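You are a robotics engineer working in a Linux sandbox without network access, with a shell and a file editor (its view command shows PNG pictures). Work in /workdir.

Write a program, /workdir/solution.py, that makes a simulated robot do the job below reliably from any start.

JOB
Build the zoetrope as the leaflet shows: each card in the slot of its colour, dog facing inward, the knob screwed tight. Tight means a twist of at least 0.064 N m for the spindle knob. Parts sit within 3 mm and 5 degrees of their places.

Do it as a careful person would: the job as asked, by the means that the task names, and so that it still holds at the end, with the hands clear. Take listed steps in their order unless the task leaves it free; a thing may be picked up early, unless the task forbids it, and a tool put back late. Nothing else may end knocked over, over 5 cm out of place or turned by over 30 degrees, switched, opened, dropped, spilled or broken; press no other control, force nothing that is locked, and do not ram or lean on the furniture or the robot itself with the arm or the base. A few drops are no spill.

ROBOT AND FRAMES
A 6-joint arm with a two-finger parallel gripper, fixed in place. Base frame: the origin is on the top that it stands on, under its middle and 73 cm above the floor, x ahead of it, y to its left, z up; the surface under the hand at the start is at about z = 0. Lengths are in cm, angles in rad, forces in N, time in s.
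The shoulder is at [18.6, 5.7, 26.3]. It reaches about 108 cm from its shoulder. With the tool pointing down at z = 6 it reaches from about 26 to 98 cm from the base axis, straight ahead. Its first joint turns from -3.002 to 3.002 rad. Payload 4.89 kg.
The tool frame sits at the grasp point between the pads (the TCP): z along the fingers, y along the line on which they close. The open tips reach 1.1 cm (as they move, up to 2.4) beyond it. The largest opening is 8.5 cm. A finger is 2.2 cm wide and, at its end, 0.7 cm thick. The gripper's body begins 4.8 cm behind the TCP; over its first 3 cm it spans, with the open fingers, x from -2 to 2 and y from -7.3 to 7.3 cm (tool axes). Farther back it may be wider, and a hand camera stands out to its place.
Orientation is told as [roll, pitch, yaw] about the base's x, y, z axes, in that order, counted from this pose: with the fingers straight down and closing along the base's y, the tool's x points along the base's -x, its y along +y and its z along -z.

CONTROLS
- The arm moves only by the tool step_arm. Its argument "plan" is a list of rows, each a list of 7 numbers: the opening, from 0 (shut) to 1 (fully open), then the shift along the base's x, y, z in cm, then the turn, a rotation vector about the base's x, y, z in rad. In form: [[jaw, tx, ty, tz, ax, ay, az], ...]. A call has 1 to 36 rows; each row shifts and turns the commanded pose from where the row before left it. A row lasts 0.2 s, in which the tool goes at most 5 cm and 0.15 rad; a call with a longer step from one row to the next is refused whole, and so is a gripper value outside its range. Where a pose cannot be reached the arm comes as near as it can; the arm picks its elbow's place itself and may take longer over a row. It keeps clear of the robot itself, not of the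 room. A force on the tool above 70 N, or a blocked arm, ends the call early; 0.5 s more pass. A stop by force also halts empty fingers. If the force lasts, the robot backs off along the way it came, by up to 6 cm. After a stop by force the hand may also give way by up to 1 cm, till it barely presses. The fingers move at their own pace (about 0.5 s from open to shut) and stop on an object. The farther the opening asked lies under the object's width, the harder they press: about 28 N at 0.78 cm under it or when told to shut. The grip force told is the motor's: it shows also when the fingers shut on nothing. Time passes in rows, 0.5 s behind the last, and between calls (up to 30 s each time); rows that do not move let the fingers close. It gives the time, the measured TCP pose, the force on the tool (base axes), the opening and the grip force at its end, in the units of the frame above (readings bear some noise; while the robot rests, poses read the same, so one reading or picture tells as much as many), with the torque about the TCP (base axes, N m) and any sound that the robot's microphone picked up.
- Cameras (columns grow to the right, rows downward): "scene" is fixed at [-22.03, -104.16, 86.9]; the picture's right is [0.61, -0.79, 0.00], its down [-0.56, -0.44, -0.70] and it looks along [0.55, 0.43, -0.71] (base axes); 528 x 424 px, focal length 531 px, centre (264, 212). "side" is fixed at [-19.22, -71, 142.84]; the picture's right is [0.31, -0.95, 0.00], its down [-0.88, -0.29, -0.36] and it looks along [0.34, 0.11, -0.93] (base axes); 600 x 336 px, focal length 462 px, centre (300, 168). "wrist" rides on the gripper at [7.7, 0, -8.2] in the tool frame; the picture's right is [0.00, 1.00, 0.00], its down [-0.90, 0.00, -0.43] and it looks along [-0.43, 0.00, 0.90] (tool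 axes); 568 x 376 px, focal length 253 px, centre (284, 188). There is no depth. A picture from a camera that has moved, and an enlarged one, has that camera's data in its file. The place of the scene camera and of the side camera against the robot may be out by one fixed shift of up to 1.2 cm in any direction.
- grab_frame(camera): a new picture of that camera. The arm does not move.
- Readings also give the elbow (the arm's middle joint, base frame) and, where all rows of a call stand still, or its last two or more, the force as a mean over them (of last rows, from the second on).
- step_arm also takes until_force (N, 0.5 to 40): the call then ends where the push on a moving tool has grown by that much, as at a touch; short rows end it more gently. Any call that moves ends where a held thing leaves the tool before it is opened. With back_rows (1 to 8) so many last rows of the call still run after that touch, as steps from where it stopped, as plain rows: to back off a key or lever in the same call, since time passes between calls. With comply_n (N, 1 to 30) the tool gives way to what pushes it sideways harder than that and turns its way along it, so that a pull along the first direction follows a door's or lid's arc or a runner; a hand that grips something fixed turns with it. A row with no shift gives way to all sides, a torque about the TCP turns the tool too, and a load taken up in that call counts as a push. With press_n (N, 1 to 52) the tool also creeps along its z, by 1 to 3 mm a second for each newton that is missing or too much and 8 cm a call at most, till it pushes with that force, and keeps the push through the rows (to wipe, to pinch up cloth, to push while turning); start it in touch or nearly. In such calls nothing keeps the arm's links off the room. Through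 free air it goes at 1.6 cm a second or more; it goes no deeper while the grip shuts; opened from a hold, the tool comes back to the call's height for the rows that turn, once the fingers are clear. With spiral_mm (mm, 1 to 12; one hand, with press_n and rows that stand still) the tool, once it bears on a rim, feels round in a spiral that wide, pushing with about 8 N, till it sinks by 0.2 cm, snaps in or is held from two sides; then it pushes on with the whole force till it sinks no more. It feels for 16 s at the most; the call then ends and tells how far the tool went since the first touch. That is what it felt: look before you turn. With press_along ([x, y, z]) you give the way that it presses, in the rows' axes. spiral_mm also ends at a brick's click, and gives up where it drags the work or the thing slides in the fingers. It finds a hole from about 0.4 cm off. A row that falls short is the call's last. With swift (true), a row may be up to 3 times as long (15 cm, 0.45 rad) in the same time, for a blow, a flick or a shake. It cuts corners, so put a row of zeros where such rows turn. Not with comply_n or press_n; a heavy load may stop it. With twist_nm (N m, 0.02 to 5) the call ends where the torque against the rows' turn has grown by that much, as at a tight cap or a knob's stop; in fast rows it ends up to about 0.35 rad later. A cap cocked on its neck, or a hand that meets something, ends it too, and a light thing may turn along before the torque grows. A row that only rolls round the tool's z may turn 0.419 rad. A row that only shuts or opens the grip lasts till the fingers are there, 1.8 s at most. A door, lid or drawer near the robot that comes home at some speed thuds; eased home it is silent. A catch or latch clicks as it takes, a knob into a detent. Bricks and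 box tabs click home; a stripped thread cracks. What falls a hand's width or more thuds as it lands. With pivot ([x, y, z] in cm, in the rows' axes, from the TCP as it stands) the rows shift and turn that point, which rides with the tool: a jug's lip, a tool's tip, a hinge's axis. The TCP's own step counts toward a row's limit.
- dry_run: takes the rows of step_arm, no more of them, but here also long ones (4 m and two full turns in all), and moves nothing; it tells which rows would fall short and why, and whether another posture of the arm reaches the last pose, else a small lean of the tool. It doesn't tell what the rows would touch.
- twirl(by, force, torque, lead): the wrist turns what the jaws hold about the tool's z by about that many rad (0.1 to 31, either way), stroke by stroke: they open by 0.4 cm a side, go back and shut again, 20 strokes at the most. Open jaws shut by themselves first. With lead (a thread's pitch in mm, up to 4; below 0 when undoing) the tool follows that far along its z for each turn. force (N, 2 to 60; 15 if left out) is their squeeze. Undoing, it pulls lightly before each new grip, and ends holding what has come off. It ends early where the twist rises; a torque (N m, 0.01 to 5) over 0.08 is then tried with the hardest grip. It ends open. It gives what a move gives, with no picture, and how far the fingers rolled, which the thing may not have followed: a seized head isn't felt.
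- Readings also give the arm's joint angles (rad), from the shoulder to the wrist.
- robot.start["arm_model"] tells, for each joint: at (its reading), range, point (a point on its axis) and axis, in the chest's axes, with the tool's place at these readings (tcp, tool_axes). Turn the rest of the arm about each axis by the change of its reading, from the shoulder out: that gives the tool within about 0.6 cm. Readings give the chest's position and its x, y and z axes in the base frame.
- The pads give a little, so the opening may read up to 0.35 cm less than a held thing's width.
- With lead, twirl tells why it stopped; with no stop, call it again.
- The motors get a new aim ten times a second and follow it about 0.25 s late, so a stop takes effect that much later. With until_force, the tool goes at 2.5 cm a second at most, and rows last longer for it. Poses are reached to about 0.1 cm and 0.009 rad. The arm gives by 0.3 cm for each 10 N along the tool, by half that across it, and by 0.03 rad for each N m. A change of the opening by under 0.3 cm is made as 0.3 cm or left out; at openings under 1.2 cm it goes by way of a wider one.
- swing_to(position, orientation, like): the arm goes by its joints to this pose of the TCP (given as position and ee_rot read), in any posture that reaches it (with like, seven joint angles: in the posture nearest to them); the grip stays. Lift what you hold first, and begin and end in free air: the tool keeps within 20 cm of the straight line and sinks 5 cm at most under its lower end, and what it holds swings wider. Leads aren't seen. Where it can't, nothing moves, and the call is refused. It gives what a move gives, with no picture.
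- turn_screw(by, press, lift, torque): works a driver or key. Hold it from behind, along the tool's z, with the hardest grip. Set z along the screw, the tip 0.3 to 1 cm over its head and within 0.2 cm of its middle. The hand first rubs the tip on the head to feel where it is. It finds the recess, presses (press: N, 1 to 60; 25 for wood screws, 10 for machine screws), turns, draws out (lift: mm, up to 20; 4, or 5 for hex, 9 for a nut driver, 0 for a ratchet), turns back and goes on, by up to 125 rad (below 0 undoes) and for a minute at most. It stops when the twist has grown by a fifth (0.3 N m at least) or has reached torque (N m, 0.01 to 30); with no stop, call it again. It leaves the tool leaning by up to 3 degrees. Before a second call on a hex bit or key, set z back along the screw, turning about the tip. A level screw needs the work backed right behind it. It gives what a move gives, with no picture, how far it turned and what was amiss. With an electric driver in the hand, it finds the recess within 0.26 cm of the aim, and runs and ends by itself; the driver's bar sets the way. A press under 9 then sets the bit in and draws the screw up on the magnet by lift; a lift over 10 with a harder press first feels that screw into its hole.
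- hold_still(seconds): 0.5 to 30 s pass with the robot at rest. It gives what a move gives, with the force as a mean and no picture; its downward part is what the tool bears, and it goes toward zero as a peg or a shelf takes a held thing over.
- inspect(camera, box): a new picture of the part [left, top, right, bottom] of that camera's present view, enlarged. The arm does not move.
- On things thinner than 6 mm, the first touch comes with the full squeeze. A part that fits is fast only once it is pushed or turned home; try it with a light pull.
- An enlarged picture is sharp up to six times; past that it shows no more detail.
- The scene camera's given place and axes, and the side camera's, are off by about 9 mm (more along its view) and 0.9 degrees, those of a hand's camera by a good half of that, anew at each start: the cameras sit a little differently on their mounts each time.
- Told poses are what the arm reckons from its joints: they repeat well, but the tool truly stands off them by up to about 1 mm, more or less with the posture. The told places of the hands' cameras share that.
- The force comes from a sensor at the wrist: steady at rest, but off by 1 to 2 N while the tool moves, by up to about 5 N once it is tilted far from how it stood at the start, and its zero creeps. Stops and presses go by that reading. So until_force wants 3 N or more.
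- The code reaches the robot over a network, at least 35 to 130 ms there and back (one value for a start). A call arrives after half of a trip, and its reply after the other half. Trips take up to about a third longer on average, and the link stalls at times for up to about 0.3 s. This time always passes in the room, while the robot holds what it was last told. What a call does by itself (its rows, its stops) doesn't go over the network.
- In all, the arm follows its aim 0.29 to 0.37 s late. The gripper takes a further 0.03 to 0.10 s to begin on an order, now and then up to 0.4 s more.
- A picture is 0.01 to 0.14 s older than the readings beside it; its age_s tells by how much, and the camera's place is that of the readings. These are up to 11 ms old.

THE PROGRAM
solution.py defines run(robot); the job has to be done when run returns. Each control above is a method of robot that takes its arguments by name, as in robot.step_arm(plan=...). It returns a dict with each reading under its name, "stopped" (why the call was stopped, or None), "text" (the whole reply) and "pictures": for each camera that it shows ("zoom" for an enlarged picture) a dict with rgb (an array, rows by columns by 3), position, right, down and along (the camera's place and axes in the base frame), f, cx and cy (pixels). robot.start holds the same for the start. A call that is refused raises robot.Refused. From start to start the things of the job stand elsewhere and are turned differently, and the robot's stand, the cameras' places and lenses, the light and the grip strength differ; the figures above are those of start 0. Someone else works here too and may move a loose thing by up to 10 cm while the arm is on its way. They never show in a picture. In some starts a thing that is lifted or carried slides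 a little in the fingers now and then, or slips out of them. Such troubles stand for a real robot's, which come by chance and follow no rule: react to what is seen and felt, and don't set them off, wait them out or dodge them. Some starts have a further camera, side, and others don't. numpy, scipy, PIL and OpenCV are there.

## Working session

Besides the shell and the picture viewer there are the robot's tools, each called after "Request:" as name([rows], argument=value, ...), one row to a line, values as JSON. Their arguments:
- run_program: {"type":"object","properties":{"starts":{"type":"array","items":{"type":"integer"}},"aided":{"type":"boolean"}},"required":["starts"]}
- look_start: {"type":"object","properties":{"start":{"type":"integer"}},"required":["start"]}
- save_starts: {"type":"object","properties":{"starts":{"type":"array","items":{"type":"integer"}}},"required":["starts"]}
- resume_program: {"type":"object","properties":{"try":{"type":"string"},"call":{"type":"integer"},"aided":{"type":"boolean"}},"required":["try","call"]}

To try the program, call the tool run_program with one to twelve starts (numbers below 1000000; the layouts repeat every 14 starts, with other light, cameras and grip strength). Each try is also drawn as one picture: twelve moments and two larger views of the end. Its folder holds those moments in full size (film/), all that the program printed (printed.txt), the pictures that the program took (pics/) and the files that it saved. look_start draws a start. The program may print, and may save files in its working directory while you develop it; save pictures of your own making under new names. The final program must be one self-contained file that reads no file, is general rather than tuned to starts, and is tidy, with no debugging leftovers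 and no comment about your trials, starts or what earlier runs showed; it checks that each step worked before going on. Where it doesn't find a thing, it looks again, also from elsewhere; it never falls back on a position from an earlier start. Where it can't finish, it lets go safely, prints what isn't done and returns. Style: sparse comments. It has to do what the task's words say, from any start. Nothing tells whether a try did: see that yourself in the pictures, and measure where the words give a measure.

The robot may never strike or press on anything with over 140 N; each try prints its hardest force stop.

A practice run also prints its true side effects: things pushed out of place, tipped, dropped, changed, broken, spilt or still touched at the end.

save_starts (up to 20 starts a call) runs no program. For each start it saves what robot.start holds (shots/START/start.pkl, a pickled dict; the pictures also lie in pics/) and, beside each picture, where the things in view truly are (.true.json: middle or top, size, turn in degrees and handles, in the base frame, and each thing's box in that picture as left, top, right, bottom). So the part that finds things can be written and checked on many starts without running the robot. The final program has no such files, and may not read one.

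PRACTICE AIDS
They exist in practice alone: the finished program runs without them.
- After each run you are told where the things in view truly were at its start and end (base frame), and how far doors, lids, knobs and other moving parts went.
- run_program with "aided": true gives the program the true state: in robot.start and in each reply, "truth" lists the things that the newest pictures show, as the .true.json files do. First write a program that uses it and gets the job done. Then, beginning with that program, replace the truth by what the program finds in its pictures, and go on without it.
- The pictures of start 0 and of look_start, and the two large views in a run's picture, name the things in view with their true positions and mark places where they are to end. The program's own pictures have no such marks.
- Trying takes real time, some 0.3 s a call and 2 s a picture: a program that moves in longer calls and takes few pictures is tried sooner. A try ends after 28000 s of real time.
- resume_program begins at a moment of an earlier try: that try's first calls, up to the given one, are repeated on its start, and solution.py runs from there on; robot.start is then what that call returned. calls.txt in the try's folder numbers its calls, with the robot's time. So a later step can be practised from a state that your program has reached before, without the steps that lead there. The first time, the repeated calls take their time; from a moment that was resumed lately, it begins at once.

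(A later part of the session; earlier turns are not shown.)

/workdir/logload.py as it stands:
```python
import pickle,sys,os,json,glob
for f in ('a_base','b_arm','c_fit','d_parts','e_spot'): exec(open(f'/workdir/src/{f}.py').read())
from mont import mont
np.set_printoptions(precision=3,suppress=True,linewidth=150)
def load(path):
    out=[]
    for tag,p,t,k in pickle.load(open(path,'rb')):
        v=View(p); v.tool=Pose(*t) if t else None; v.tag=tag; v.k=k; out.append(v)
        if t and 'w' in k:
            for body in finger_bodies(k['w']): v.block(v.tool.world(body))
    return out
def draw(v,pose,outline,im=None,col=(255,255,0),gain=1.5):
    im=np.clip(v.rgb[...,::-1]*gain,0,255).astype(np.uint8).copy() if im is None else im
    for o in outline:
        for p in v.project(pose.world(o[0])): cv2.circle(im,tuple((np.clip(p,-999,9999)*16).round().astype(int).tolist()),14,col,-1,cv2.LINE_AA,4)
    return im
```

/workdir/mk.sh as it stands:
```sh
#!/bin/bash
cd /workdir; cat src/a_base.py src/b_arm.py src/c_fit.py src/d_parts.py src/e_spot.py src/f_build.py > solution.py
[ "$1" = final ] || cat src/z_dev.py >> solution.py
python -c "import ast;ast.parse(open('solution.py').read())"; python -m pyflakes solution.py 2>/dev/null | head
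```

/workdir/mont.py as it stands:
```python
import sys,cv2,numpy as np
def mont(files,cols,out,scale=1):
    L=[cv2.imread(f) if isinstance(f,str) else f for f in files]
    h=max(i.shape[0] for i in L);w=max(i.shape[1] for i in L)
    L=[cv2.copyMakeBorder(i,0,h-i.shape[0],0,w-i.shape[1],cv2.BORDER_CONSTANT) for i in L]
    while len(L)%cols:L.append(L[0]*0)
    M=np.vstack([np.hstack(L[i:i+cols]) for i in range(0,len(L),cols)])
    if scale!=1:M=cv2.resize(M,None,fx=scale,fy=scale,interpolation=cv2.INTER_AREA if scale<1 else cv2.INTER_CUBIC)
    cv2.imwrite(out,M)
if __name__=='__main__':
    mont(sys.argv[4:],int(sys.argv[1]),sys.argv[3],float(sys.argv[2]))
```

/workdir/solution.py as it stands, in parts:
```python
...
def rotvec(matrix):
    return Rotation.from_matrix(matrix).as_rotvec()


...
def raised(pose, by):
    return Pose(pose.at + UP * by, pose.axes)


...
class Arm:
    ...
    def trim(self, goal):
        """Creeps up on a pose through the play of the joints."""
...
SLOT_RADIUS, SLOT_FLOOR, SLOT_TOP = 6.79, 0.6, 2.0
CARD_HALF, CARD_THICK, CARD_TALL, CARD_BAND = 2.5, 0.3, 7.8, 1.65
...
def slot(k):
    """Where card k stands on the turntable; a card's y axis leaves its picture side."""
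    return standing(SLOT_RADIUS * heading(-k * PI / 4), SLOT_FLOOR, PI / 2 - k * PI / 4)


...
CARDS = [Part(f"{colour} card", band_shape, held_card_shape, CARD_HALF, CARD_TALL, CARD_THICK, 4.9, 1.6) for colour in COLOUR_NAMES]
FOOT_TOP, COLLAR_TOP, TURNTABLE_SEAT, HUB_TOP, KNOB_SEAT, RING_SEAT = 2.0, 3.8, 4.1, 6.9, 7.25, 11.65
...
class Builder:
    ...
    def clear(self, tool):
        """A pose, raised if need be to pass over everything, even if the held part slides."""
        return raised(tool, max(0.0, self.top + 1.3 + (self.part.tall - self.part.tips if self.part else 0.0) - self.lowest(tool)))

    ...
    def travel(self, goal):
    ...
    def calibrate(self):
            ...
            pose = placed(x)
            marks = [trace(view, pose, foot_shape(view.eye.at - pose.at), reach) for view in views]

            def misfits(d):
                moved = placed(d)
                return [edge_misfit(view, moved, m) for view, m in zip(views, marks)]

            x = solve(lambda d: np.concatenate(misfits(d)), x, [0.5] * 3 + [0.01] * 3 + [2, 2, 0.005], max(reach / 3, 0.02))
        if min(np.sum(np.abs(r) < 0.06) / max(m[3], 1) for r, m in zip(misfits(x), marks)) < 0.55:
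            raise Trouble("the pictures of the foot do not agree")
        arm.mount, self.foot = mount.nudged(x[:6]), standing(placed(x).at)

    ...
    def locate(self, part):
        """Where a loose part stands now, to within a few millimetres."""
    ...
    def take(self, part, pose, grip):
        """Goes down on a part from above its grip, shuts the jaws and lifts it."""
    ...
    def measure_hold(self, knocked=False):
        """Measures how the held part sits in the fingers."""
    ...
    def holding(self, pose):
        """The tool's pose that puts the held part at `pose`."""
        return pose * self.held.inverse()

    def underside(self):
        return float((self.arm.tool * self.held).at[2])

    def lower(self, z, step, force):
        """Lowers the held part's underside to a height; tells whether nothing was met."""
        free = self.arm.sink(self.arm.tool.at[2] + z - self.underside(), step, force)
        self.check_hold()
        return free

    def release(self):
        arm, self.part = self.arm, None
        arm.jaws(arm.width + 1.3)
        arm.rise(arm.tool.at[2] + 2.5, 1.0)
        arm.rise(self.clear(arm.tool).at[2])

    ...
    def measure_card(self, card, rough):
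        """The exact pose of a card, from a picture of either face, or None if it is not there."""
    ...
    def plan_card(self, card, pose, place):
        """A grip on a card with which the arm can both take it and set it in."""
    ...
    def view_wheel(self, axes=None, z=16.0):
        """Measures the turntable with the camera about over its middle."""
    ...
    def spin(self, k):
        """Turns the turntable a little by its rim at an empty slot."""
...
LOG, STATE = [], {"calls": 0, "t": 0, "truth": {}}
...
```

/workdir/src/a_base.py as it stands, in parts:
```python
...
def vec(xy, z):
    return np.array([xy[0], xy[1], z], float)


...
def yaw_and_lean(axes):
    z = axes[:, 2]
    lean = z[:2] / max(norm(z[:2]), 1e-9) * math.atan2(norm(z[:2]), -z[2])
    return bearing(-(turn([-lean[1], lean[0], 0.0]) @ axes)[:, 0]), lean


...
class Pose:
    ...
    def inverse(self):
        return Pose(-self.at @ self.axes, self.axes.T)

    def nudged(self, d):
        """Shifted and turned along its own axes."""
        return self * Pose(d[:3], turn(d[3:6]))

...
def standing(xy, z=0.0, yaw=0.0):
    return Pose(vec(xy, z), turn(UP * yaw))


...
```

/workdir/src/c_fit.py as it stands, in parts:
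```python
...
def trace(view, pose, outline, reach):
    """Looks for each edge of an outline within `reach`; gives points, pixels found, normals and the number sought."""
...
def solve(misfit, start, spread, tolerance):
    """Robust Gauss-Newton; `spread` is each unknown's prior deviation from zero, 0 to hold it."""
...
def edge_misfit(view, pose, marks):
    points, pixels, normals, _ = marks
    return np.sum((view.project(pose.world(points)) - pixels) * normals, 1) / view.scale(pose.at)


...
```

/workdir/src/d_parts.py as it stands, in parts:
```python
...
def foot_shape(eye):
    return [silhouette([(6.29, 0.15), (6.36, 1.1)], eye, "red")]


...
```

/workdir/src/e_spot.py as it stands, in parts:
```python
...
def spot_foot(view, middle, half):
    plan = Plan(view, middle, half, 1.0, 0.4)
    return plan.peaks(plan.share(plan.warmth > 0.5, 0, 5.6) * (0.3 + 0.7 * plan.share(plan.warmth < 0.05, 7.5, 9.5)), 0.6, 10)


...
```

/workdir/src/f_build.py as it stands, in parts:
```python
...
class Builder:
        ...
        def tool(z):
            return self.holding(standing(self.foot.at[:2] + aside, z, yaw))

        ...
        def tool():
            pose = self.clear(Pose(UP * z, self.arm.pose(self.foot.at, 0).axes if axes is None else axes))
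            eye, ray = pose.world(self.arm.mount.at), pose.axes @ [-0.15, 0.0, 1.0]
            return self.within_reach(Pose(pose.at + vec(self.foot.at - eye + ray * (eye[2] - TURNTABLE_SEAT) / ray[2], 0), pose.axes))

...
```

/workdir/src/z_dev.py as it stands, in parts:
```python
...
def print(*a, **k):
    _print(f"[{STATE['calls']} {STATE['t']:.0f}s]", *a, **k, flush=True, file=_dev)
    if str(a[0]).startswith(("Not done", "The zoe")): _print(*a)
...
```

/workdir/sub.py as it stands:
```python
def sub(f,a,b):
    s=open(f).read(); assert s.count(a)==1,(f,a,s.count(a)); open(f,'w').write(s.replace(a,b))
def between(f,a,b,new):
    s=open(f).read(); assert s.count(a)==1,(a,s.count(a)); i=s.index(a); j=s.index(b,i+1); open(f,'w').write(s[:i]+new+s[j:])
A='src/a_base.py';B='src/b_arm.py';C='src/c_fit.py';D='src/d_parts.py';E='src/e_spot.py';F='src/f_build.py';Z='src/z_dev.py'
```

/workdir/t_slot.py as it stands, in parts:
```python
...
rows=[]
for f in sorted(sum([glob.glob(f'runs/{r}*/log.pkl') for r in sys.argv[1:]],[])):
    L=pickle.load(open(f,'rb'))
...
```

View /tmp/a.png

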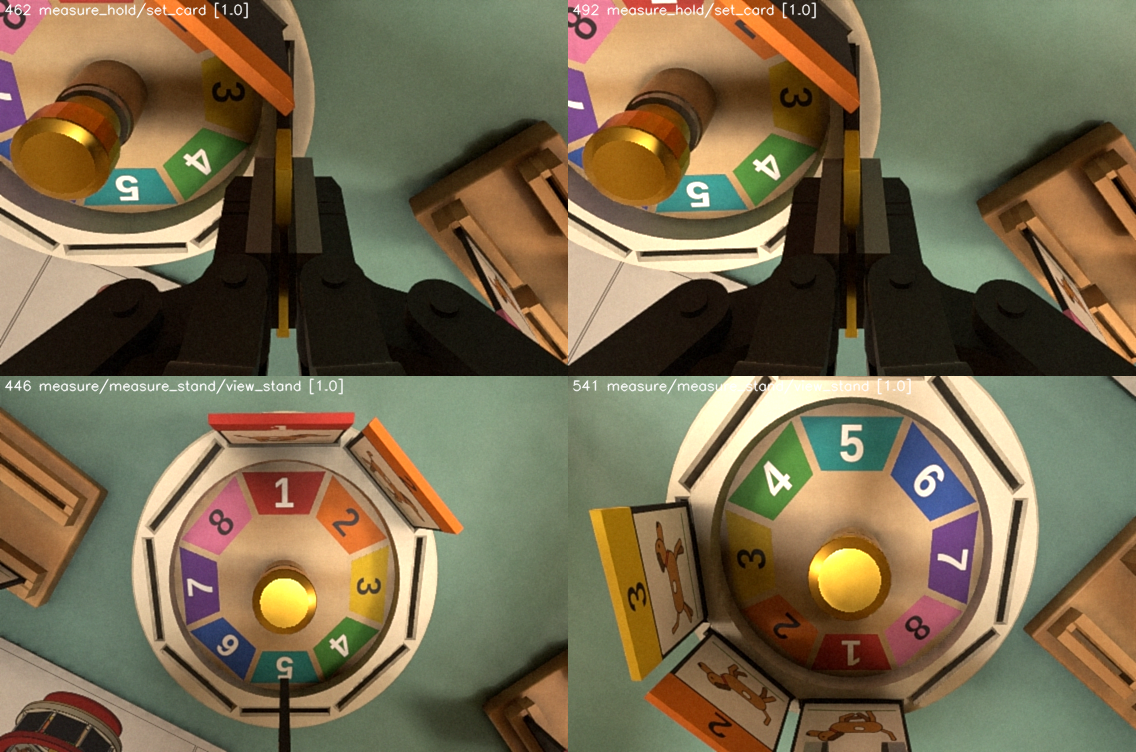

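```bash
cd /workdir; cat t_sl.py; ls runs | cut -c1-3 | sort | uniq -c | tr '\n' ' '; echo; grep -l "left the tool" runs/*/dev.txt | wc -l; ls runs/*/dev.txt | wc -l;  grep -B3 -A6 -E "left the tool|slipped out" runs/02*/dev.txt runs/01[6-9]*/dev.txt | grep -E "left the tool|slipped|NOTE|> take|lower" | cut -c1-210
```

```text
import glob,re,sys,numpy as np
for f in sorted(sum([glob.glob(f'runs/{r}*/dev.txt') for r in sys.argv[1:]],[])):
    L=open(f).read().split('\n'); out=[]; part=None; first=False
    for i,l in enumerate(L):
        m=re.search(r'> take ([a-z ]+) \[',l)
        if m: part=m.group(1); first=True
        if 'left the tool' in l: out.append(f"{part}:OUT@{re.findall(r'[-0-9.]+',l.split('] [')[-1].split('F')[0])}")
        if 'hold change' in l and 'truth' in L[i+1]:
            ch=np.array(re.search(r'change \[(.*?)\]',l).group(1).split(),float); e=np.array(re.search(r'\[([^\[]*?)\] tilt',L[i+1]).group(1).split(),float)
            s=ch[2]-e[2]
            if first and abs(s)>0.3: out.append(f"{part}:{s:.1f}(err {e[2]:.1f})")
            first=False
    print(f[5:17],*out)
      1 002       1 003       1 004       1 005       1 006       1 007       1 008       1 009       1 010       7 013       7 014       1 015       1 016       1 017       6 018       8 019       1 020       1 021       1 022       2 023      10 024      12 025 
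1
30
runs/025_start41/dev.txt-[109 113s]      lower 7.4 True 7.45 [ 0.5  0.2 -0.2]
runs/025_start41/dev.txt:[110 115s] Trouble with the collar: it slipped out of the fingers
runs/025_start41/dev.txt-[117 122s]    NOTE after collar | bearing collar [64.5, -28.8, 2.9] 0
runs/019_start10/dev.txt-[124 163s]  > take turntable [ 36.64 -88.97   0.07] [ 36.44 -88.76   3.46]
runs/019_start10/dev.txt:[130 174s]    ! ['stopped in row 5: the held thing left the tool; the commanded pose is '] [36.46, -88.84, 14.37] F [-0.9, 0.1, 0.3] w 0.0
runs/019_start10/dev.txt:[130 174s] Trouble with the turntable: it slipped out of the fingers
runs/019_start10/dev.txt-[138 184s]    NOTE after turntable | slotted turntable [36.7, -89.0, 1.4] 0
runs/019_start10/dev.txt-[432 683s]  > take yellow card [ 34.58 -23.8    1.55] [ 34.58 -23.8    8.87]
runs/019_start10/dev.txt:[442 698s]    ! ['stopped in row 5: the held thing left the tool; the commanded pose is '] [34.58, -23.79, 18.91] F [-0.8, 0.5, 0.1] w 0.0
runs/019_start10/dev.txt:[442 698s] Trouble with the yellow card: it slipped out of the fingers
```

```bash
cd /workdir; python t_sl.py 018 019 02; grep -l -i -E "slipped|left the tool" runs/*/printed.txt; sed -n 92,122p runs/025_start41/dev.txt | cut -c1-200 | head -5; grep -n -B22 -A3 "slipped" runs/025_start41/dev.txt | cut -c1-200
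```

```text
019_start10/ turntable:OUT@['36.46', '-88.84', '14.37'] turntable:0.7(err -0.1) yellow card:OUT@['34.58', '-23.79', '18.91']
019_start11/
019_start12/ green card:1.4(err -0.1) purple card:0.7(err -0.1) pink card:0.5(err -0.1)
019_start13/
019_start6/d
019_start7/d
019_start8/d
019_start9/d
024_start28/ turntable:0.5(err -0.0) green card:2.0(err -1.7) purple card:0.5(err 0.0) pink card:0.6(err 0.0)
024_start29/
024_start30/
024_start31/
024_start33/
024_start34/
024_start37/ ring:0.5(err 0.1)
024_start39/
024_start40/ green card:0.6(err 0.0)
024_start41/ yellow card:0.7(err -0.1) pink card:2.0(err -2.2)
025_start19/
025_start26/
025_start27/
025_start29/
025_start34/
025_start41/ red card:2.3(err 0.0)
025_start42/
025_start46/
025_start49/
025_start50/
025_start52/
025_start53/
runs/017_start4/printed.txt
runs/018_start0/printed.txt
[355 318s]    ! ['stopped in row 9: the force on the tool changed by as much as was aske'] [64.46, -28.69, 11.11] F [0.1, -0.3, 0.8] w 2.94
[355 318s]      lower 7.4 False 8.13 [ 0.1 -0.3  0.8]
[413 492s]    ! ['stopped in row 18: the torque grew by the amount asked; the commanded '] [64.51, -28.72, 10.24] F [1.3, 0.0, 1.4] w 2.94
[422 500s] twists [0.1, 0.12, 0.1, 0.12, 0.12, 0.23, 0.17, 0.2, 0.21]
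[422 500s] turned 37.53302000012434 7.26048523700414
2-[46 43s]    calibrated [ 64.43 -28.72   0.  ] [ 8.25 -0.12 -8.65]
3-[46 43s]  > survey
4-[61 57s]  > thread collar 2.0
5-[64 62s]    located collar [ 57.57 -18.82   0.  ] 0
6-[65 62s]    grip (array([ 57.57, -18.82,   2.66]), -0.57, array([0., 0.]))
7-[68 67s]      fit collar_shape [ 58.13 -18.74   0.  ] q=0.00
8-[68 67s]      fit knob_shape [ 57.17 -18.66   0.  ] q=0.00
9-[72 70s]    located collar [ 74.39 -17.47   0.  ] 0
10-[73 70s]    grip (array([ 74.39, -17.47,   2.66]), 0.0, array([0., 0.]))
11-[76 75s]      fit collar_shape [ 74.65 -17.68   0.  ] q=0.44
12-[76 75s]      fit knob_shape [ 74.16 -17.39   0.  ] q=0.93
13-[80 78s]    located collar [ 51.66 -24.16   0.  ] 0
14-[81 78s]    grip (array([ 51.66, -24.16,   2.66]), 0.0, array([0., 0.]))
15-[84 82s]      fit collar_shape [ 51.74 -24.12   0.  ] q=1.00
16-[84 82s]      fit knob_shape [ 51.68 -23.66   0.  ] q=0.31
17-[84 82s]  > take collar [ 51.74 -24.12   0.  ] [ 51.74 -24.12   2.66]
18-[98 100s]      fit foot_shape [ 64.4 -28.7   0. ] q=0.81
19-[99 100s]      fit <lambda> [ 64.42 -28.68  11.38] q=0.78
20-[99 100s]      hold change [ 0.1  -0.01 -0.12] [0.   0.96 0.  ] w 2.37
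21-[99 100s]      truth bearing collar [ 0.11 -0.05 -0.15] tilt 1 mine 0.8
22-[109 113s]      lower 7.4 True 7.45 [ 0.5  0.2 -0.2]
23-[110 115s]    ! ['stopped in row 9: the force on the tool changed by as much as was aske'] [64.48, -28.75, 7.49] F [1.1, 0.7, 1.2] w 0.8
24:[110 115s] Trouble with the collar: it slipped out of the fingers
25-[110 115s]  > recover
26-[117 122s]    NOTE after collar | bearing collar [64.5, -28.8, 2.9] 0
27-[119 123s]      fit foot_shape [ 64.4  -28.71   0.  ] q=0.79
```

```bash
cd /workdir; head -8 runs/025_start29/dev.txt | cut -c1-200; head -8 runs/025_start49/dev.txt | cut -c1-200; cat > t_cal2.py <<'EOF'
from logload import *
def cal(views):
    mount=views[0].tool.inverse()*views[0].eye
    foot=standing(spot_foot(views[0],views[0].tool.at,20)[0][1].at)
    def placed(x):
        for view in views: view.eye = view.tool * mount.nudged(x[:6])
        return Pose(foot.at + vec(x[6:8], 0), np.diag([1 + x[8], 1 + x[8], 1]))
    x = np.zeros(9)
    for reach in (1.5, 0.7, 0.3, 0.15, 0.1):
        pose = placed(x)
        marks = [trace(view, pose, foot_shape(view.eye.at - pose.at), reach) for view in views]
        def misfits(d):
            moved = placed(d)
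            return [edge_misfit(view, moved, m) for view, m in zip(views, marks)]
        x = solve(lambda d: np.concatenate(misfits(d)), x, [0.5] * 3 + [0.01] * 3 + [2, 2, 0.005], max(reach / 3, 0.02))
    return x,[np.sum(np.abs(r) < 0.06) / max(m[3], 1) for r, m in zip(misfits(x), marks)],[np.median(np.abs(r)) for r in misfits(x)]
for f in sorted(sum([glob.glob(f'runs/{r}*/log.pkl') for r in sys.argv[1:]],[])):
    V=[v for v in load(f) if v.tag.startswith('calibrate')]
    for i in range(0,len(V)-10,11):
        x,q,m=cal(V[i:i+11]); print(f[5:16],V[i].k['call'],np.round(q,2),np.round(x[8],4))
EOF
python t_cal2.py 025
```

```text
[4 6s]  > refind_foot 34.0
[49 52s] Trouble with the foot: the pictures of the foot do not agree
[49 52s]  > recover
[52 56s]  > refind_foot
[97 102s]    calibrated [ 29.45 -48.2    0.  ] [ 7.66  0.38 -7.51]
[97 102s]  > survey
[112 117s]  > thread collar 2.0
[115 122s]    located collar [ 15.11 -59.74   0.  ] 0
[1 1s]  > refind_foot 34.0
[11 8s] Trouble with the foot: the foot has moved
[11 8s]  > recover
[14 12s]  > refind_foot
[59 55s] Trouble with the foot: the pictures of the foot do not agree
[59 55s]  > recover
[62 59s]  > refind_foot
[107 105s]    calibrated [ 64.15 -29.02   0.  ] [ 7.44  0.24 -8.47]
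025_start19 8 [1.   1.   0.99 1.   0.92 1.   1.   1.   1.   1.   1.  ] 0.0026
025_start26 6 [1.   1.   0.96 1.   0.96 1.   1.   0.68 1.   1.   1.  ] 0.0033
025_start27 7 [0.94 0.99 0.99 1.   0.9  1.   1.   0.94 1.   1.   1.  ] 0.001
025_start29 10 [1.   1.   0.99 1.   0.94 1.   1.   0.49 0.58 1.   1.  ] 0.0023
025_start29 58 [0.99 0.82 0.99 1.   0.88 1.   1.   0.92 1.   1.   1.  ] 0.003
025_start34 8 [0.94 1.   0.97 1.   0.99 1.   1.   0.93 1.   0.97 1.  ] 0.0019
025_start41 7 [0.97 1.   0.99 1.   0.96 1.   1.   0.94 1.   0.99 0.99] 0.0039
025_start42 11 [1.   1.   1.   0.97 0.94 1.   1.   0.97 1.   0.97 1.  ] 0.0027
025_start46 7 [1.   0.99 1.   1.   0.92 1.   1.   0.97 0.67 1.   1.  ] 0.0031
025_start49 7 [1.   0.01 0.02 0.02 0.02 0.   0.   0.01 0.03 0.04 0.02] -0.0022
025_start49 54 [1.   1.   1.   1.   0.99 1.   1.   1.   1.   0.92 0.57] 0.0028
025_start50 7 [0.96 0.99 0.92 1.   0.99 1.   1.   1.   1.   1.   1.  ] 0.0017
025_start52 7 [0.9  0.99 1.   1.   0.99 1.   1.   0.97 0.97 0.99 1.  ] 0.0022
025_start53 10 [1.   1.   0.99 1.   0.99 1.   1.   1.   1.   1.   1.  ] 0.0022
```

```bash
cd /workdir; sed -i 's/np.abs(r) < 0.06/np.abs(r) < 0.15/; s/for i in range(0,len(V)-10,11):/for i in range(len(V)%11,len(V)-10,11):/; s/np.round(q,2),/np.round(q,2),np.round(max(m),3),/' t_cal2.py; python t_cal2.py 025_start29 025_start49 025_start26 025_start46
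```

```text
025_start26 6 [1. 1. 1. 1. 1. 1. 1. 1. 1. 1. 1.] 0.044 0.0033
025_start29 10 [1. 1. 1. 1. 1. 1. 1. 1. 1. 1. 1.] 0.061 0.0023
025_start29 58 [1. 1. 1. 1. 1. 1. 1. 1. 1. 1. 1.] 0.03 0.003
025_start46 7 [1. 1. 1. 1. 1. 1. 1. 1. 1. 1. 1.] 0.054 0.0031
025_start49 20 [1. 1. 1. 1. 1. 1. 1. 1. 1. 1. 1.] 0.058 0.0019
025_start49 68 [1. 1. 1. 1. 1. 1. 1. 1. 1. 1. 1.] 0.047 0.0027
```

```bash
cd /workdir; python - <<'EOF'
from sub import *
sub(F,"np.sum(np.abs(r) < 0.06) / max(m[3], 1) for r, m in zip(misfits(x), marks)) < 0.55","np.sum(np.abs(r) < 0.15) / max(m[3], 1) for r, m in zip(misfits(x), marks)) < 0.7")
EOF
cat > src/x_probe.py <<'EOF'

STATE["extra"] = 4000
def set_card(self, k):
    arm, card = self.arm, CARDS[k]
    self.top = TURNTABLE_SEAT + SLOT_FLOOR + CARD_TALL
    for _ in range(3):
        pose = self.measure_card(card, self.locate(card))
        grip = pose and self.plan_card(card, pose, self.wheel * slot(k))
        if grip: break
        if pose: self.spin(k)
    arm.opening = 2.0
    self.travel(raised(grip, card.tall - card.tips + 1.0))
    self.take(card, pose, grip)
    mouth = TURNTABLE_SEAT + SLOT_TOP
    force = (4.0, 8.0)[k % 2]
    for x, y in [(0, y) for y in (-0.2, -0.14, -0.07, 0, 0.07, 0.14, 0.2)] + [(x, 0) for x in (-0.3, -0.2, -0.1, 0.1, 0.2, 0.3)] + [(0, 0)]:
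        self.view_wheel(self.holding(self.wheel * slot(k)).axes)
        self.measure_hold(knocked=True)
        base = self.wheel * slot(k)
        place = base.nudged([x, y, 0, 0, 0, 0])
        arm.trim(self.clear(self.holding(place)))
        self.lower(mouth + 0.7, 0.5, 4.0)
        arm.trim(self.holding(raised(place, SLOT_TOP - SLOT_FLOOR + 0.6)))
        p0 = base.inverse() * arm.tool * self.held
        free = self.lower(mouth - 0.8, 0.1, force)
        p1 = base.inverse() * arm.tool * self.held
        print("PROBE", k, force, x, y, "IN " if free else "out", p0.at, p1.at, np.degrees(rotvec(p1.axes)), round(self.underside(), 2))
    self.lower(place.at[2] - 1.0, 0.1, 4.0)
    self.release()
    if k == 3: raise RuntimeError("enough")
Builder.set_card = set_card
EOF
./mk.sh; cat src/x_probe.py >> solution.py
```

```text
(no output)
```

Request:
run_program(starts=[34,49], aided=true)

```text
start 34: the program ran to its end; ended at 1110 s after 792 calls; force stops 0; side effects: none; picture: runs/026_start34/film.png
truly, at the start (base frame, cm): zoetrope foot middle [31.0, -61.8, 4.1], turned -16.0 degrees; picture card middle [25.0, -40.2, 5.5], turned -106.0 degrees; picture card middle [34.5, -76.5, 5.5], turned -93.0 degrees; picture card middle [32.1, -33.9, 5.5], turned -106.0 degrees; picture card middle [39.0, -84.8, 5.5], turned -93.0 degrees; picture card middle [27.3, -32.5, 5.5], turned -106.0 degrees; picture card middle [39.5, -76.8, 5.5], turned -93.0 degrees; picture card middle [34.0, -84.5, 5.5], turned -93.0 degrees; picture card middle [29.8, -41.6, 5.5], turned -106.0 degrees; slotted turntable middle [16.8, -96.1, 1.4], turned 114.0 degrees; rim ring middle [45.2, -24.8, 0.7], turned -87.0 degrees; bearing collar middle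 [16.2, -57.8, 0.9], turned -48.0 degrees; nylon washer middle [15.9, -73.8, 2.3], turned 96.0 degrees; nylon washer middle [16.4, -79.4, 2.3], turned 96.0 degrees; spindle knob middle [11.2, -50.8, 1.2], turned 149.0 degrees; card rack middle [28.6, -37.1, 1.5], turned -106.0 degrees
truly, at the end (base frame, cm): zoetrope foot middle [31.1, -61.8, 4.1], turned -20.0 degrees; picture card middle [25.8, -66.1, 9.2], turned 124.0 degrees; picture card middle [34.5, -76.5, 5.5], turned -93.0 degrees; picture card middle [32.0, -33.9, 5.5], turned -106.0 degrees; picture card middle [39.0, -84.8, 5.5], turned -93.0 degrees; picture card middle [27.2, -32.5, 5.5], turned -106.0 degrees; picture card middle [39.5, -76.8, 5.5], turned -93.0 degrees; picture card middle [34.0, -84.5, 5.5], turned -93.0 degrees; picture card middle [29.8, -41.6, 5.5], turned -106.0 degrees; slotted turntable middle [31.1, -61.8, 5.5], turned 124.0 degrees; rim ring middle [45.2, -24.8, 0.7], turned -87.0 degrees; spindle knob middle [31.1, -61.8, 8.5], turned -47.0 degrees; leaflet middle [54.2, -69.8, 13.3], turned -86.0 degrees; card rack middle [36.7, -80.7, 1.5], turned -93.0 degrees; peg block middle [16.2, -76.6, 1.3], turned -84.0 degrees; card rack middle [28.5, -37.1, 1.5], turned -106.0 degrees
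Not done: the red card, the orange card, the yellow card, the green card, the teal card, the blue card, the purple card, the pink card, the ring

start 49: the program ran to its end; ended at 1854 s after 1346 calls; force stops 0; side effects: none; picture: runs/026_start49/film.png
truly, at the start (base frame, cm): zoetrope foot middle [57.0, -30.3, 4.1], turned 54.0 degrees; picture card middle [54.7, -13.7, 5.5], turned -46.0 degrees; picture card middle [76.4, -33.3, 5.5], turned -43.0 degrees; picture card middle [52.7, -4.5, 5.5], turned -46.0 degrees; picture card middle [85.6, -35.1, 5.5], turned -43.0 degrees; picture card middle [49.2, -8.0, 5.5], turned -46.0 degrees; picture card middle [79.8, -29.6, 5.5], turned -43.0 degrees; picture card middle [82.2, -38.7, 5.5], turned -43.0 degrees; picture card middle [58.3, -10.2, 5.5], turned -46.0 degrees; slotted turntable middle [92.6, -53.9, 1.4], turned -22.0 degrees; rim ring middle [43.9, 16.7, 0.7], turned 167.0 degrees; bearing collar middle [47.7, -15.3, 0.9], turned -8.0 degrees; nylon washer middle [64.9, -39.7, 2.3], turned 116.0 degrees; nylon washer middle [67.4, -44.7, 2.3], turned 116.0 degrees; spindle knob middle [32.6, -14.2, 1.2], turned 13.0 degrees
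truly, at the end (base frame, cm): zoetrope foot middle [56.8, -30.1, 4.1], turned 51.0 degrees; picture card middle [58.2, -23.5, 8.6], turned -12.0 degrees; picture card middle [62.5, -26.3, 8.5], turned -57.0 degrees; picture card middle [63.5, -31.4, 8.5], turned -102.0 degrees; picture card middle [60.6, -35.8, 8.6], turned -147.0 degrees; picture card middle [49.2, -8.0, 5.5], turned -46.0 degrees; picture card middle [79.8, -29.6, 5.5], turned -43.0 degrees; picture card middle [82.3, -38.7, 5.5], turned -43.0 degrees; picture card middle [58.3, -10.2, 5.5], turned -46.0 degrees; slotted turntable middle [56.8, -30.1, 5.5], turned -12.0 degrees; rim ring middle [43.9, 16.7, 0.7], turned 167.0 degrees; nylon washer middle [56.8, -30.1, 7.1], turned 133.0 degrees; spindle knob middle [56.8, -30.1, 8.5], turned 168.0 degrees; peg block middle [66.1, -42.2, 1.3], turned -64.0 degrees; card rack middle [81.0, -34.2, 1.5], turned -43.0 degrees; card rack middle [53.8, -9.1, 1.5], turned -46.0 degrees
CRASH
```

```bash
cd /workdir; grep -h -E "PROBE|Trouble" runs/026_start34/dev.txt runs/026_start49/dev.txt | sed 's/^\[[0-9]* [0-9]*s\] //; s/  */ /g' | cut -c1-130
```

```text
PROBE 0 4.0 0 -0.2 out [ 0.06 -0.2 2.06] [ 0.06 -0.27 1.13] [ 0.23 0.18 -0.31] 5.86
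PROBE 0 4.0 0 -0.14 out [ 0.01 -0.16 2.02] [ 0.04 -0.08 0.97] [0.23 0.08 0.03] 5.69
PROBE 0 4.0 0 -0.07 out [-0.01 0.01 2.01] [-0.02 -0.03 0.91] [-0.06 -0.04 -0.11] 5.65
PROBE 0 4.0 0 0 IN [-0.02 0.02 2. ] [ 0.01 -0.01 0.54] [ 0.06 -0.28 -0.14] 5.29
PROBE 0 4.0 0 0.07 IN [0. 0.04 1.98] [0.01 0.02 0.49] [-0.23 0.05 -0.26] 5.24
PROBE 0 4.0 0 0.14 out [-0. 0.16 1.98] [0.09 0.12 1.14] [ 0.17 -0.01 0.18] 5.88
PROBE 0 4.0 0 0.2 out [0.01 0.2 2. ] [0.06 0.2 1.28] [ 0.17 0.11 -0.01] 6.0
PROBE 0 4.0 -0.3 0 out [-0.31 0.03 2.04] [-0.29 -0.03 1.14] [-0.06 0.09 0.25] 5.88
PROBE 0 4.0 -0.2 0 out [-0.2 0.01 1.96] [-0.18 -0.02 1.1 ] [-0.06 0.1 -0.05] 5.85
PROBE 0 4.0 -0.1 0 out [-0.1 0.02 1.98] [-0.08 -0.01 1.12] [-0.06 -0.08 0.14] 5.86
PROBE 0 4.0 0.1 0 IN [0.04 0.01 1.96] [ 0.05 -0.01 0.68] [-0.17 0.19 0.03] 5.43
PROBE 0 4.0 0.2 0 IN [0.14 0.04 1.94] [ 0.21 -0.02 0.54] [0.17 0.06 0.15] 5.28
PROBE 0 4.0 0.3 0 out [ 0.37 -0.05 1.96] [ 0.42 -0. 1.11] [ 0.17 -0.33 0.16] 5.86
PROBE 0 4.0 0 0 out [ 0.03 -0.03 2. ] [-0.03 -0.04 1.14] [ 0.06 0.47 -0.12] 5.88
Trouble with the red card: the arm did not get to [ 64.5 -48.2 30. ] (out of reach)
Trouble with the red card: the arm did not get to [ 33.9 -65.7 16.5] (out of reach)
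Trouble with the red card: the arm did not get to [ 64.5 -48.2 30. ] (out of reach)
Trouble with the red card: the arm did not get to [ 33.9 -65.7 16.6] (out of reach)
Trouble with the red card: the arm did not get to [ 64.5 -48.2 30. ] (out of reach)
Trouble with the red card: the arm did not get to [ 33.9 -65.7 16.5] (out of reach)
PROBE 0 4.0 0 -0.2 out [-0.02 -0.21 1.95] [ 0. -0.09 0.98] [0.11 0.11 0.07] 5.76
PROBE 0 4.0 0 -0.14 IN [-0.09 -0.11 2.01] [-0.01 -0.14 0.55] [-0.29 0.34 0.02] 5.33
PROBE 0 4.0 0 -0.07 out [ 0.05 -0.08 2.03] [-0.01 -0.05 0.9 ] [-0.11 -0.03 -0.21] 5.72
PROBE 0 4.0 0 0 IN [-0.02 -0.03 1.96] [-0.05 -0.01 0.52] [-0.17 0.16 -0.16] 5.32
PROBE 0 4.0 0 0.07 out [-0.06 0.1 2.05] [-0.07 0.03 0.89] [ 0. 0.28 -0.13] 5.7
PROBE 0 4.0 0 0.14 out [-0.01 0.15 1.95] [-0.04 0.18 1.08] [0.17 0.08 0.07] 5.86
PROBE 0 4.0 0 0.2 out [0.01 0.2 2.08] [0.07 0.25 1.11] [0.17 0.04 0.03] 5.89
PROBE 0 4.0 -0.3 0 out [-0.29 0.01 1.98] [-0.35 -0. 1.08] [-0. 0.16 0.06] 5.86
PROBE 0 4.0 -0.2 0 out [-0.23 -0.02 1.95] [-0.25 -0.03 1.1 ] [-0. 0.07 0.11] 5.88
PROBE 0 4.0 -0.1 0 out [-0.15 0.02 2.06] [-0.11 -0.04 1. ] [-0.17 0.2 -0.15] 5.78
PROBE 0 4.0 0.1 0 IN [ 0.13 -0.01 2.04] [ 0.07 -0.02 0.45] [ 0. -0.09 0.19] 5.24
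PROBE 0 4.0 0.2 0 out [0.25 0.02 1.99] [0.19 0.03 1.05] [ 0.12 -0.26 0.15] 5.84
PROBE 0 4.0 0.3 0 out [ 0.31 -0.02 1.97] [0.28 0. 1.09] [ 0. -0.14 -0.04] 5.86
PROBE 0 4.0 0 0 IN [ 0.01 -0.02 1.99] [-0.03 0.01 0.53] [-0.11 -0.16 0.01] 5.32
PROBE 1 8.0 0 -0.2 out [-0.04 -0.22 1.98] [-0.04 -0.1 0.9 ] [ 0. 0.32 -0.15] 5.67
PROBE 1 8.0 0 -0.14 out [ 0.02 -0.2 1.98] [-0.05 -0.04 0.94] [ 0.17 0.19 -0.05] 5.73
PROBE 1 8.0 0 -0.07 IN [-0.04 -0.05 2.01] [-0.05 -0.05 0.48] [0.06 0.19 0.11] 5.26
PROBE 1 8.0 0 0 IN [ 0.04 -0.07 2. ] [-0.02 -0.08 0.53] [-0.23 0.22 -0.05] 5.33
PROBE 1 8.0 0 0.07 IN [-0.01 0.03 1.98] [-0.04 0.08 0.45] [ 0.29 -0.13 -0.21] 5.24
PROBE 1 8.0 0 0.14 IN [-0.02 0.13 1.99] [-0.02 0.04 0.59] [-0.23 -0.13 0.11] 5.39
PROBE 1 8.0 0 0.2 out [-0.1 0.21 2.02] [-0.1 0.19 1.1 ] [ 0. 0.2 -0.19] 5.9
PROBE 1 8.0 -0.3 0 out [-0.31 -0.02 1.98] [-0.41 -0.01 1.05] [-0.11 0.39 0.13] 5.85
PROBE 1 8.0 -0.2 0 out [-0.24 0.04 2.1 ] [-0.31 0.03 1.05] [0.29 0.33 0.14] 5.84
PROBE 1 8.0 -0.1 0 IN [-0.16 -0.01 2.07] [-0.11 -0. 0.45] [0.06 0.03 0.03] 5.24
PROBE 1 8.0 0.1 0 IN [ 0.11 -0.01 2. ] [ 0.05 -0.02 0.6 ] [-0.23 0.17 0.19] 5.38
PROBE 1 8.0 0.2 0 out [0.22 0.03 2.05] [0.19 0.02 1.05] [-0. -0.26 -0.13] 5.84
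PROBE 1 8.0 0.3 0 out [ 0.22 -0.02 1.99] [ 0.17 -0.02 1.07] [ 0.12 0.1 -0.23] 5.87
PROBE 1 8.0 0 0 IN [0.02 0.03 2. ] [ 0.02 -0.01 0.48] [ 0.12 0.14 -0.06] 5.28
PROBE 2 4.0 0 -0.2 out [ 0.01 -0.19 1.94] [-0.01 -0.18 1.09] [ 0.06 -0.08 0.14] 5.87
PROBE 2 4.0 0 -0.14 out [-0.04 -0.1 2.03] [-0.03 -0.09 1. ] [ 0.29 0.05 -0.01] 5.79
PROBE 2 4.0 0 -0.07 IN [-0.05 -0.09 2. ] [-0.05 -0.04 0.47] [ 0.17 0.23 -0.17] 5.27
PROBE 2 4.0 0 0 IN [ 0.04 -0.09 2.02] [ 0.06 -0.06 0.5 ] [-0.23 -0.31 0.17] 5.3
PROBE 2 4.0 0 0.07 IN [0. 0.09 1.94] [-0.01 0.02 0.46] [-0.11 0.22 -0.07] 5.26
PROBE 2 4.0 0 0.14 IN [0.08 0.12 2.05] [0.03 0.1 0.39] [-0. -0.19 0.13] 5.18
PROBE 2 4.0 0 0.2 out [0.06 0.26 2. ] [0.03 0.17 1.16] [ 0.06 0.06 -0.19] 5.95
PROBE 2 4.0 -0.3 0 out [-0.26 -0.02 2. ] [-0.36 0.02 1.13] [-0.11 0.1 0.21] 5.94
PROBE 2 4.0 -0.2 0 out [-0.2 0.05 2.01] [-0.23 0.04 1.12] [0.17 0.08 0.15] 5.93
PROBE 2 4.0 -0.1 0 IN [-0.09 -0.06 1.96] [-0.04 -0.01 0.45] [0.12 0.26 0.12] 5.26
PROBE 2 4.0 0.1 0 out [ 0.1 -0. 2. ] [ 0.09 -0.01 0.92] [ 0. 0.15 -0.16] 5.72
PROBE 2 4.0 0.2 0 out [0.21 0.01 2. ] [0.23 0. 1.1 ] [-0.23 -0.06 -0.15] 5.89
PROBE 2 4.0 0.3 0 out [0.27 0.02 2.08] [ 0.29 -0.01 1.09] [ 0.29 -0.16 -0.35] 5.87
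PROBE 2 4.0 0 0 IN [0. 0.01 1.95] [0.04 0.03 0.41] [-0. -0.22 0.1 ] 5.21
PROBE 3 8.0 0 -0.2 out [ 0.02 -0.24 1.97] [ 0.04 -0.25 1.06] [0.06 0.05 0.07] 5.87
PROBE 3 8.0 0 -0.14 out [-0. -0.25 2. ] [ 0.03 -0.27 1.07] [-0.12 0.19 -0.02] 5.88
PROBE 3 8.0 0 -0.07 out [-0.04 -0.12 1.95] [-0. -0.1 0.97] [-0.12 0.09 -0.06] 5.76
PROBE 3 8.0 0 0 IN [0.02 0.04 1.99] [0.02 0.03 0.57] [ 0.17 -0.16 -0.13] 5.36
PROBE 3 8.0 0 0.07 IN [0.05 0.05 1.92] [0.03 0.04 0.6 ] [ 0.17 -0.15 -0.28] 5.38
PROBE 3 8.0 0 0.14 IN [-0.01 0.11 2.03] [0.04 0.14 0.43] [-0.11 0.05 -0.22] 5.23
PROBE 3 8.0 0 0.2 IN [0.02 0.21 1.95] [-0.03 0.06 0.57] [-0.52 0. 0.16] 5.39
PROBE 3 8.0 -0.3 0 out [-0.29 0.06 1.98] [-0.28 0.04 1.1 ] [ 0.29 -0.1 0.41] 5.9
PROBE 3 8.0 -0.2 0 out [-0.23 0.02 1.97] [-0.24 -0.03 1.07] [ 0.17 0.18 -0.18] 5.87
PROBE 3 8.0 -0.1 0 IN [-0.11 -0.07 2.02] [-0.1 -0.02 0.61] [0.29 0.03 0.1 ] 5.41
PROBE 3 8.0 0.1 0 IN [ 0.12 -0.02 2.01] [ 0.14 -0.04 0.58] [-0.06 -0.07 0.13] 5.39
PROBE 3 8.0 0.2 0 out [0.18 0. 1.97] [ 0.24 -0.02 1.06] [-0.11 -0.03 0. ] 5.88
PROBE 3 8.0 0.3 0 out [ 0.26 -0.02 2.04] [ 0.31 -0.07 1.06] [ 0. -0.26 -0.1 ] 5.88
PROBE 3 8.0 0 0 IN [ 0.01 -0.01 2.01] [-0.01 0. 0.55] [ 0.46 -0.08 0.01] 5.35
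```

```bash
cd /workdir; grep -n -m1 -B26 -A16 "Trouble" runs/026_start34/dev.txt | grep -v "fit " | cut -c1-220; grep "hold change" runs/026_start49/dev.txt | awk '{print}' | sed 's/.*change//' | tr -d '[]' | awk '{if ($5>0.8||$5<-0.8||$3>0.1||$3<-0.1) print}' | head
```

```text
198-[561 834s]      hold change [ 0.2   0.   -0.09] [-0.    1.14  0.  ] w 0.29
199-[561 834s]      truth picture card [-0.13  0.07 -0.02] tilt 1 mine 0.8
200-[565 843s]      lower 6.8 True 6.76 [ 0.3 -0.7  0.4]
201-[572 853s]    ! ['stopped in row 12: the force on the tool changed by as much as was ask'] [25.45, -65.59, 13.09] F [-0.1, -0.8, 1.6] w 0.29
202-[572 853s]      lower 5.3 False 5.88 [-0.1 -0.8  1.6]
203-[572 853s] PROBE 0 4.0 0 0 out [ 0.03 -0.03  2.  ] [-0.03 -0.04  1.14] [ 0.06  0.47 -0.12] 5.88
204-[573 854s]    ! ['stopped in row 4: the force on the tool changed by as much as was aske'] [25.45, -65.6, 13.08] F [0.2, -0.5, 2.0] w 0.29
205-[573 854s]      lower 3.73 False 5.87 [ 0.2 -0.5  2. ]
212-[580 864s]    card check 0 [-0.11  0.2   0.32]
219-[584 871s]    card check 0 [ 1.44 -0.28  0.01]
220-[584 871s]  > search red card
221-[605 898s]  > survey
222:[646 944s] Trouble with the red card: the arm did not get to [ 64.5 -48.2  30. ] (out of reach)
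223-[646 944s]  > recover
224-[651 948s]    lift 0.2607310839649841
225-[653 953s] Trouble with the red card: the arm did not get to [ 33.9 -65.7  16.5] (out of reach)
226-[653 953s]  > search red card
227-[674 976s]  > survey
228-[715 1022s] Trouble with the red card: the arm did not get to [ 64.5 -48.2  30. ] (out of reach)
229-[715 1022s]  > recover
230-[720 1026s]    lift 0.32244356302275534
231-[722 1031s] Trouble with the red card: the arm did not get to [ 33.9 -65.7  16.6] (out of reach)
232-[722 1031s]  > search red card
233-[743 1054s]  > survey
234-[784 1100s] Trouble with the red card: the arm did not get to [ 64.5 -48.2  30. ] (out of reach)
235-[784 1100s]  > recover
236-[789 1104s]    lift 0.21401115496998813
237-[791 1109s] Trouble with the red card: the arm did not get to [ 33.9 -65.7  16.5] (out of reach)
238-[791 1109s] Not done: the red card, the orange card, the yellow card, the green card, the teal card, the blue card, the purple card, the pink card, the ring
 -0.    0.   -0.08 -0. -1.  0. w 2.96
```

```bash
cd /workdir; python - <<'EOF'
from logload import *
L=pickle.load(open('runs/026_start34/log.pkl','rb'))
for tag,p,t,k in L:
    if 584<k['call']<680:
        y,l=yaw_and_lean(t[1]); print(k['call'],tag[:30],np.round(t[0],1),round(y,2),np.round(l,2))
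EOF
sed -n 640,654p runs/026_start34/calls.txt | tr '\n' ';'; python - <<'EOF'
import pickle,numpy as np
s=pickle.load(open('/workdir/shots/34/start.pkl','rb')); m=s['arm_model']; print(s['position'],s['joint angles'] if 'joint angles' in s else s.keys()); 
for k in m: print(k,m[k])
EOF
```

```text
587 overlook/search [ 27.  -76.1  26. ] -1.47 [-0.01  0.  ]
590 overlook/search [ 38.9 -36.   26. ] -1.11 [ 0.01 -0.01]
593 overlook/search [ 31.7 -84.4  26. ] -1.42 [-0.    0.01]
596 overlook/search [ 34.  -34.6  25.9] -1.2 [ 0.01 -0.01]
599 overlook/search [ 32.4 -76.4  26. ] -1.4 [-0.01  0.01]
602 overlook/search [ 26.8 -84.   26.1] -1.48 [ 0. -0.]
605 overlook/search [ 36.7 -43.6  26. ] -1.21 [ 0.01 -0.  ]
608 overlook/survey [ 31.2 -61.9  33.9] 2.55 [0. 0.]
611 overlook/survey [ 31.2 -61.7  34.1] -2.19 [0. 0.]
614 overlook/survey [ 31.2 -61.7  34.1] -0.59 [ 0.01 -0.  ]
617 overlook/survey [ 31.2 -61.7  34. ] 0.96 [0. 0.]
622 overlook/search [ 39.  -43.3  30.1] 1.17 [0. 0.]
626 overlook/search [ 23.6 -43.3  30. ] 1.96 [0.   0.01]
629 overlook/search [ 12.7 -54.   30. ] 2.74 [-0.    0.01]
632 overlook/search [ 12.6 -69.4  30. ] -2.76 [-0. -0.]
635 overlook/search [ 23.3 -80.2  30. ] -1.97 [-0. -0.]
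644 overlook/search [ 37.8 -78.4  30. ] -1.16 [ 0. -0.]
656 overlook/search [ 27.3 -76.1  26. ] -1.47 [-0.   -0.01]
659 overlook/search [ 38.9 -35.9  26. ] -1.1 [0. 0.]
662 overlook/search [ 31.7 -84.5  26. ] -1.43 [-0.  0.]
665 overlook/search [ 34.1 -34.7  26. ] -1.2 [-0. -0.]
668 overlook/search [ 32.4 -76.3  25.9] -1.4 [0.   0.01]
671 overlook/search [ 26.7 -84.   26. ] -1.48 [-0. -0.]
674 overlook/search [ 36.6 -43.6  26.1] -1.22 [ 0. -0.]
677 overlook/survey [ 31.1 -61.9  33.9] 2.55 [0.   0.01]
640 938.0 s dry_run;641 938.1 s dry_run;642 938.2 s dry_run;643 940.5 s step_arm;644 940.6 s grab_frame;645 940.9 s dry_run;646 944.3 s step_arm;647 945.6 s step_arm;648 947.0 s step_arm;649 948.3 s step_arm;650 948.4 s dry_run;651 948.5 s dry_run;652 949.5 s step_arm;653 952.7 s step_arm;654 952.8 s dry_run;[2.84, -49.46, 35.55] [-1.908, -0.01, 0.0, 1.813, 1.803, 1.571, -1.909]
at [-1.90852, -0.00995, 0.0, 1.81305, 1.80258, 1.5708, -1.90887]
range [[-2.96706, 2.96706], [-1.65806, 1.95477], [0.0, 0.0], [0.03491, 2.86234], [-1.15192, 4.76475], [-2.96706, 2.96706], [-3.05433, 3.05433]]
point [[6.0, 0.0, 0.0], [19.02, -4.57, 0.0], [19.02, -4.57, 0.0], [6.8, 0.16, 42.5], [-5.84, -35.83, 33.48], [6.14, -40.04, 33.48], [2.83, -49.47, 23.47]]
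axis [[0.0, 0.0, 1.0], [0.9435, -0.3313, 0.0], [0.0, 0.0, 0.0], [0.9435, -0.3313, 0.0], [-0.9435, 0.3313, 0.0], [0.3313, 0.9435, 0.0006], [0.0001, 0.0006, -1.0]]
slides [False, False, False, False, False, False, False]
tcp [2.83, -49.46, 9.27]
tool_axes [[-1.0, -0.0003, -0.0001], [-0.0003, 1.0, 0.0006], [0.0001, 0.0006, -1.0]]
```

```bash
cd /workdir; cat src/a_base.py src/b_arm.py > solution.py; cat >> solution.py <<'EOF'

def run(robot):
    s = robot.start
    print({k: s[k] for k in s if k not in ("pictures", "arm_model", "truth", "text")})
    print(s["text"][:900])
    r = robot.hold_still(seconds=2.0)
    print(r["text"][:900])
    r = robot.grab_frame(camera="scene")
EOF
```

```text
(no output)
```

Request:
resume_program(try="026_start34", call=646)

```text
start 34: the program ran to its end; ended at 947 s after 2 calls; force stops 0; side effects: none; picture: runs/027_start34/film.png
truly, at the start (base frame, cm): zoetrope foot middle [31.0, -61.8, 4.1], turned -16.0 degrees; picture card middle [25.0, -40.2, 5.5], turned -106.0 degrees; picture card middle [34.5, -76.5, 5.5], turned -93.0 degrees; picture card middle [32.1, -33.9, 5.5], turned -106.0 degrees; picture card middle [39.0, -84.8, 5.5], turned -93.0 degrees; picture card middle [27.3, -32.5, 5.5], turned -106.0 degrees; picture card middle [39.5, -76.8, 5.5], turned -93.0 degrees; picture card middle [34.0, -84.5, 5.5], turned -93.0 degrees; picture card middle [29.8, -41.6, 5.5], turned -106.0 degrees; slotted turntable middle [16.8, -96.1, 1.4], turned 114.0 degrees; rim ring middle [45.2, -24.8, 0.7], turned -87.0 degrees; bearing collar middle [16.2, -57.8, 0.9], turned -48.0 degrees; nylon washer middle [15.9, -73.8, 2.3], turned 96.0 degrees; nylon washer middle [16.4, -79.4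, 2.3], turned 96.0 degrees; spindle knob middle [11.2, -50.8, 1.2], turned 149.0 degrees; card rack middle [28.6, -37.1, 1.5], turned -106.0 degrees
truly, at the end (base frame, cm): zoetrope foot middle [31.1, -61.8, 4.1], turned -20.0 degrees; picture card middle [25.8, -66.1, 9.2], turned 124.0 degrees; picture card middle [34.5, -76.5, 5.5], turned -93.0 degrees; picture card middle [32.0, -33.9, 5.5], turned -106.0 degrees; picture card middle [39.0, -84.8, 5.5], turned -93.0 degrees; picture card middle [27.2, -32.5, 5.5], turned -106.0 degrees; picture card middle [39.5, -76.8, 5.5], turned -93.0 degrees; picture card middle [34.0, -84.5, 5.5], turned -93.0 degrees; picture card middle [29.8, -41.6, 5.5], turned -106.0 degrees; slotted turntable middle [31.1, -61.8, 5.5], turned 124.0 degrees; rim ring middle [45.2, -24.8, 0.7], turned -87.0 degrees; bearing collar middle [31.1, -61.8, 2.9], turned -38.0 degrees; nylon washer middle [31.1, -61.8, 4.0], turned 107.0 degrees; nylon washer middle [31.1, -61.8, 7.1], turned 107.0 degrees; spindle knob middle [31.1, -61.8, 8.5], turned -47.0 degrees; leaflet middle [54.2, -69.8, 13.3], turned -86.0 degrees
{'stopped': None, 'time_s': 944.3, 'position': [63.41, -48.95, 29.83], 'ee_rot': [0.01, -0.087, 0.356], 'wrist_force': [-33.7, -18.8, -4.9], 'torque': [1.7, -2.81, -0.88], 'width': 8.51, 'finger_force': 0.1, 'joint angles': [-0.913, 0.627, 0.0, 1.124, 1.765, 1.485, -1.269], 'elbow': [21.79, -19.31, 60.7], "joints allow a turn about the tool's z of": [4.189, -1.745], 'chest position': [0.01, -0.01, 26.32], 'chest axes': [[1.0, 0.0001, 0.0003], [-0.0001, 1.0, 0.0003], [-0.0003, -0.0003, 1.0]]}
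time_s: 944.3
position: [63.41, -48.95, 29.83]
ee_rot: [0.01, -0.087, 0.356]
wrist_force: [-33.7, -18.8, -4.9]
torque: [1.7, -2.81, -0.88]
width: 8.51
finger_force: 0.1
joint angles: [-0.913, 0.627, 0.0, 1.124, 1.765, 1.485, -1.269]
elbow: [21.79, -19.31, 60.7]
joints allow a turn about the tool's z of: [4.189, -1.745]
chest position: [0.01, -0.01, 26.32]
chest axes: [[1.0, 0.0001, 0.0003], [-0.0001, 1.0, 0.0003], [-0.0003, -0.0003, 1.0]]
time_s: 946.9
position: [63.43, -48.96, 29.82]
ee_rot: [0.01, -0.089, 0.356]
wrist_force: [-33.3, -18.6, -5.3]
mean force: [-33.26, -18.64, -5.4]
torque: [1.71, -2.78, -0.87]
width: 8.51
finger_force: 0.1
joint angles: [-0.913, 0.625, 0.0, 1.126, 1.768, 1.484, -1.269]
elbow: [21.79, -19.3, 60.81]
chest position: [-0.0, -0.02, 26.32]
chest axes: [[1.0, 0.0, 0.0002], [0.0, 1.0, 0.0003], [-0.0002, -0.0003, 1.0]]
```

```bash
cd /workdir; ls runs/027_start34/pics runs/027_start34/film; python - <<'EOF'
import cv2,glob
f=sorted(glob.glob('/workdir/runs/027_start34/pics/*scene*.png'))[-1]; im=cv2.imread(f); cv2.imwrite('/tmp/a.png',cv2.resize(im,None,fx=1.5,fy=1.5))
EOF
```

```text
runs/027_start34/film:
00_0s.png
01_39s.png
02_77s.png
03_114s.png
04_166s.png
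05_236s.png
06_331s.png
07_466s.png
08_643s.png
09_752s.png
10_881s.png
11_947s.png

runs/027_start34/pics:
704_scene.json
704_scene.png
```

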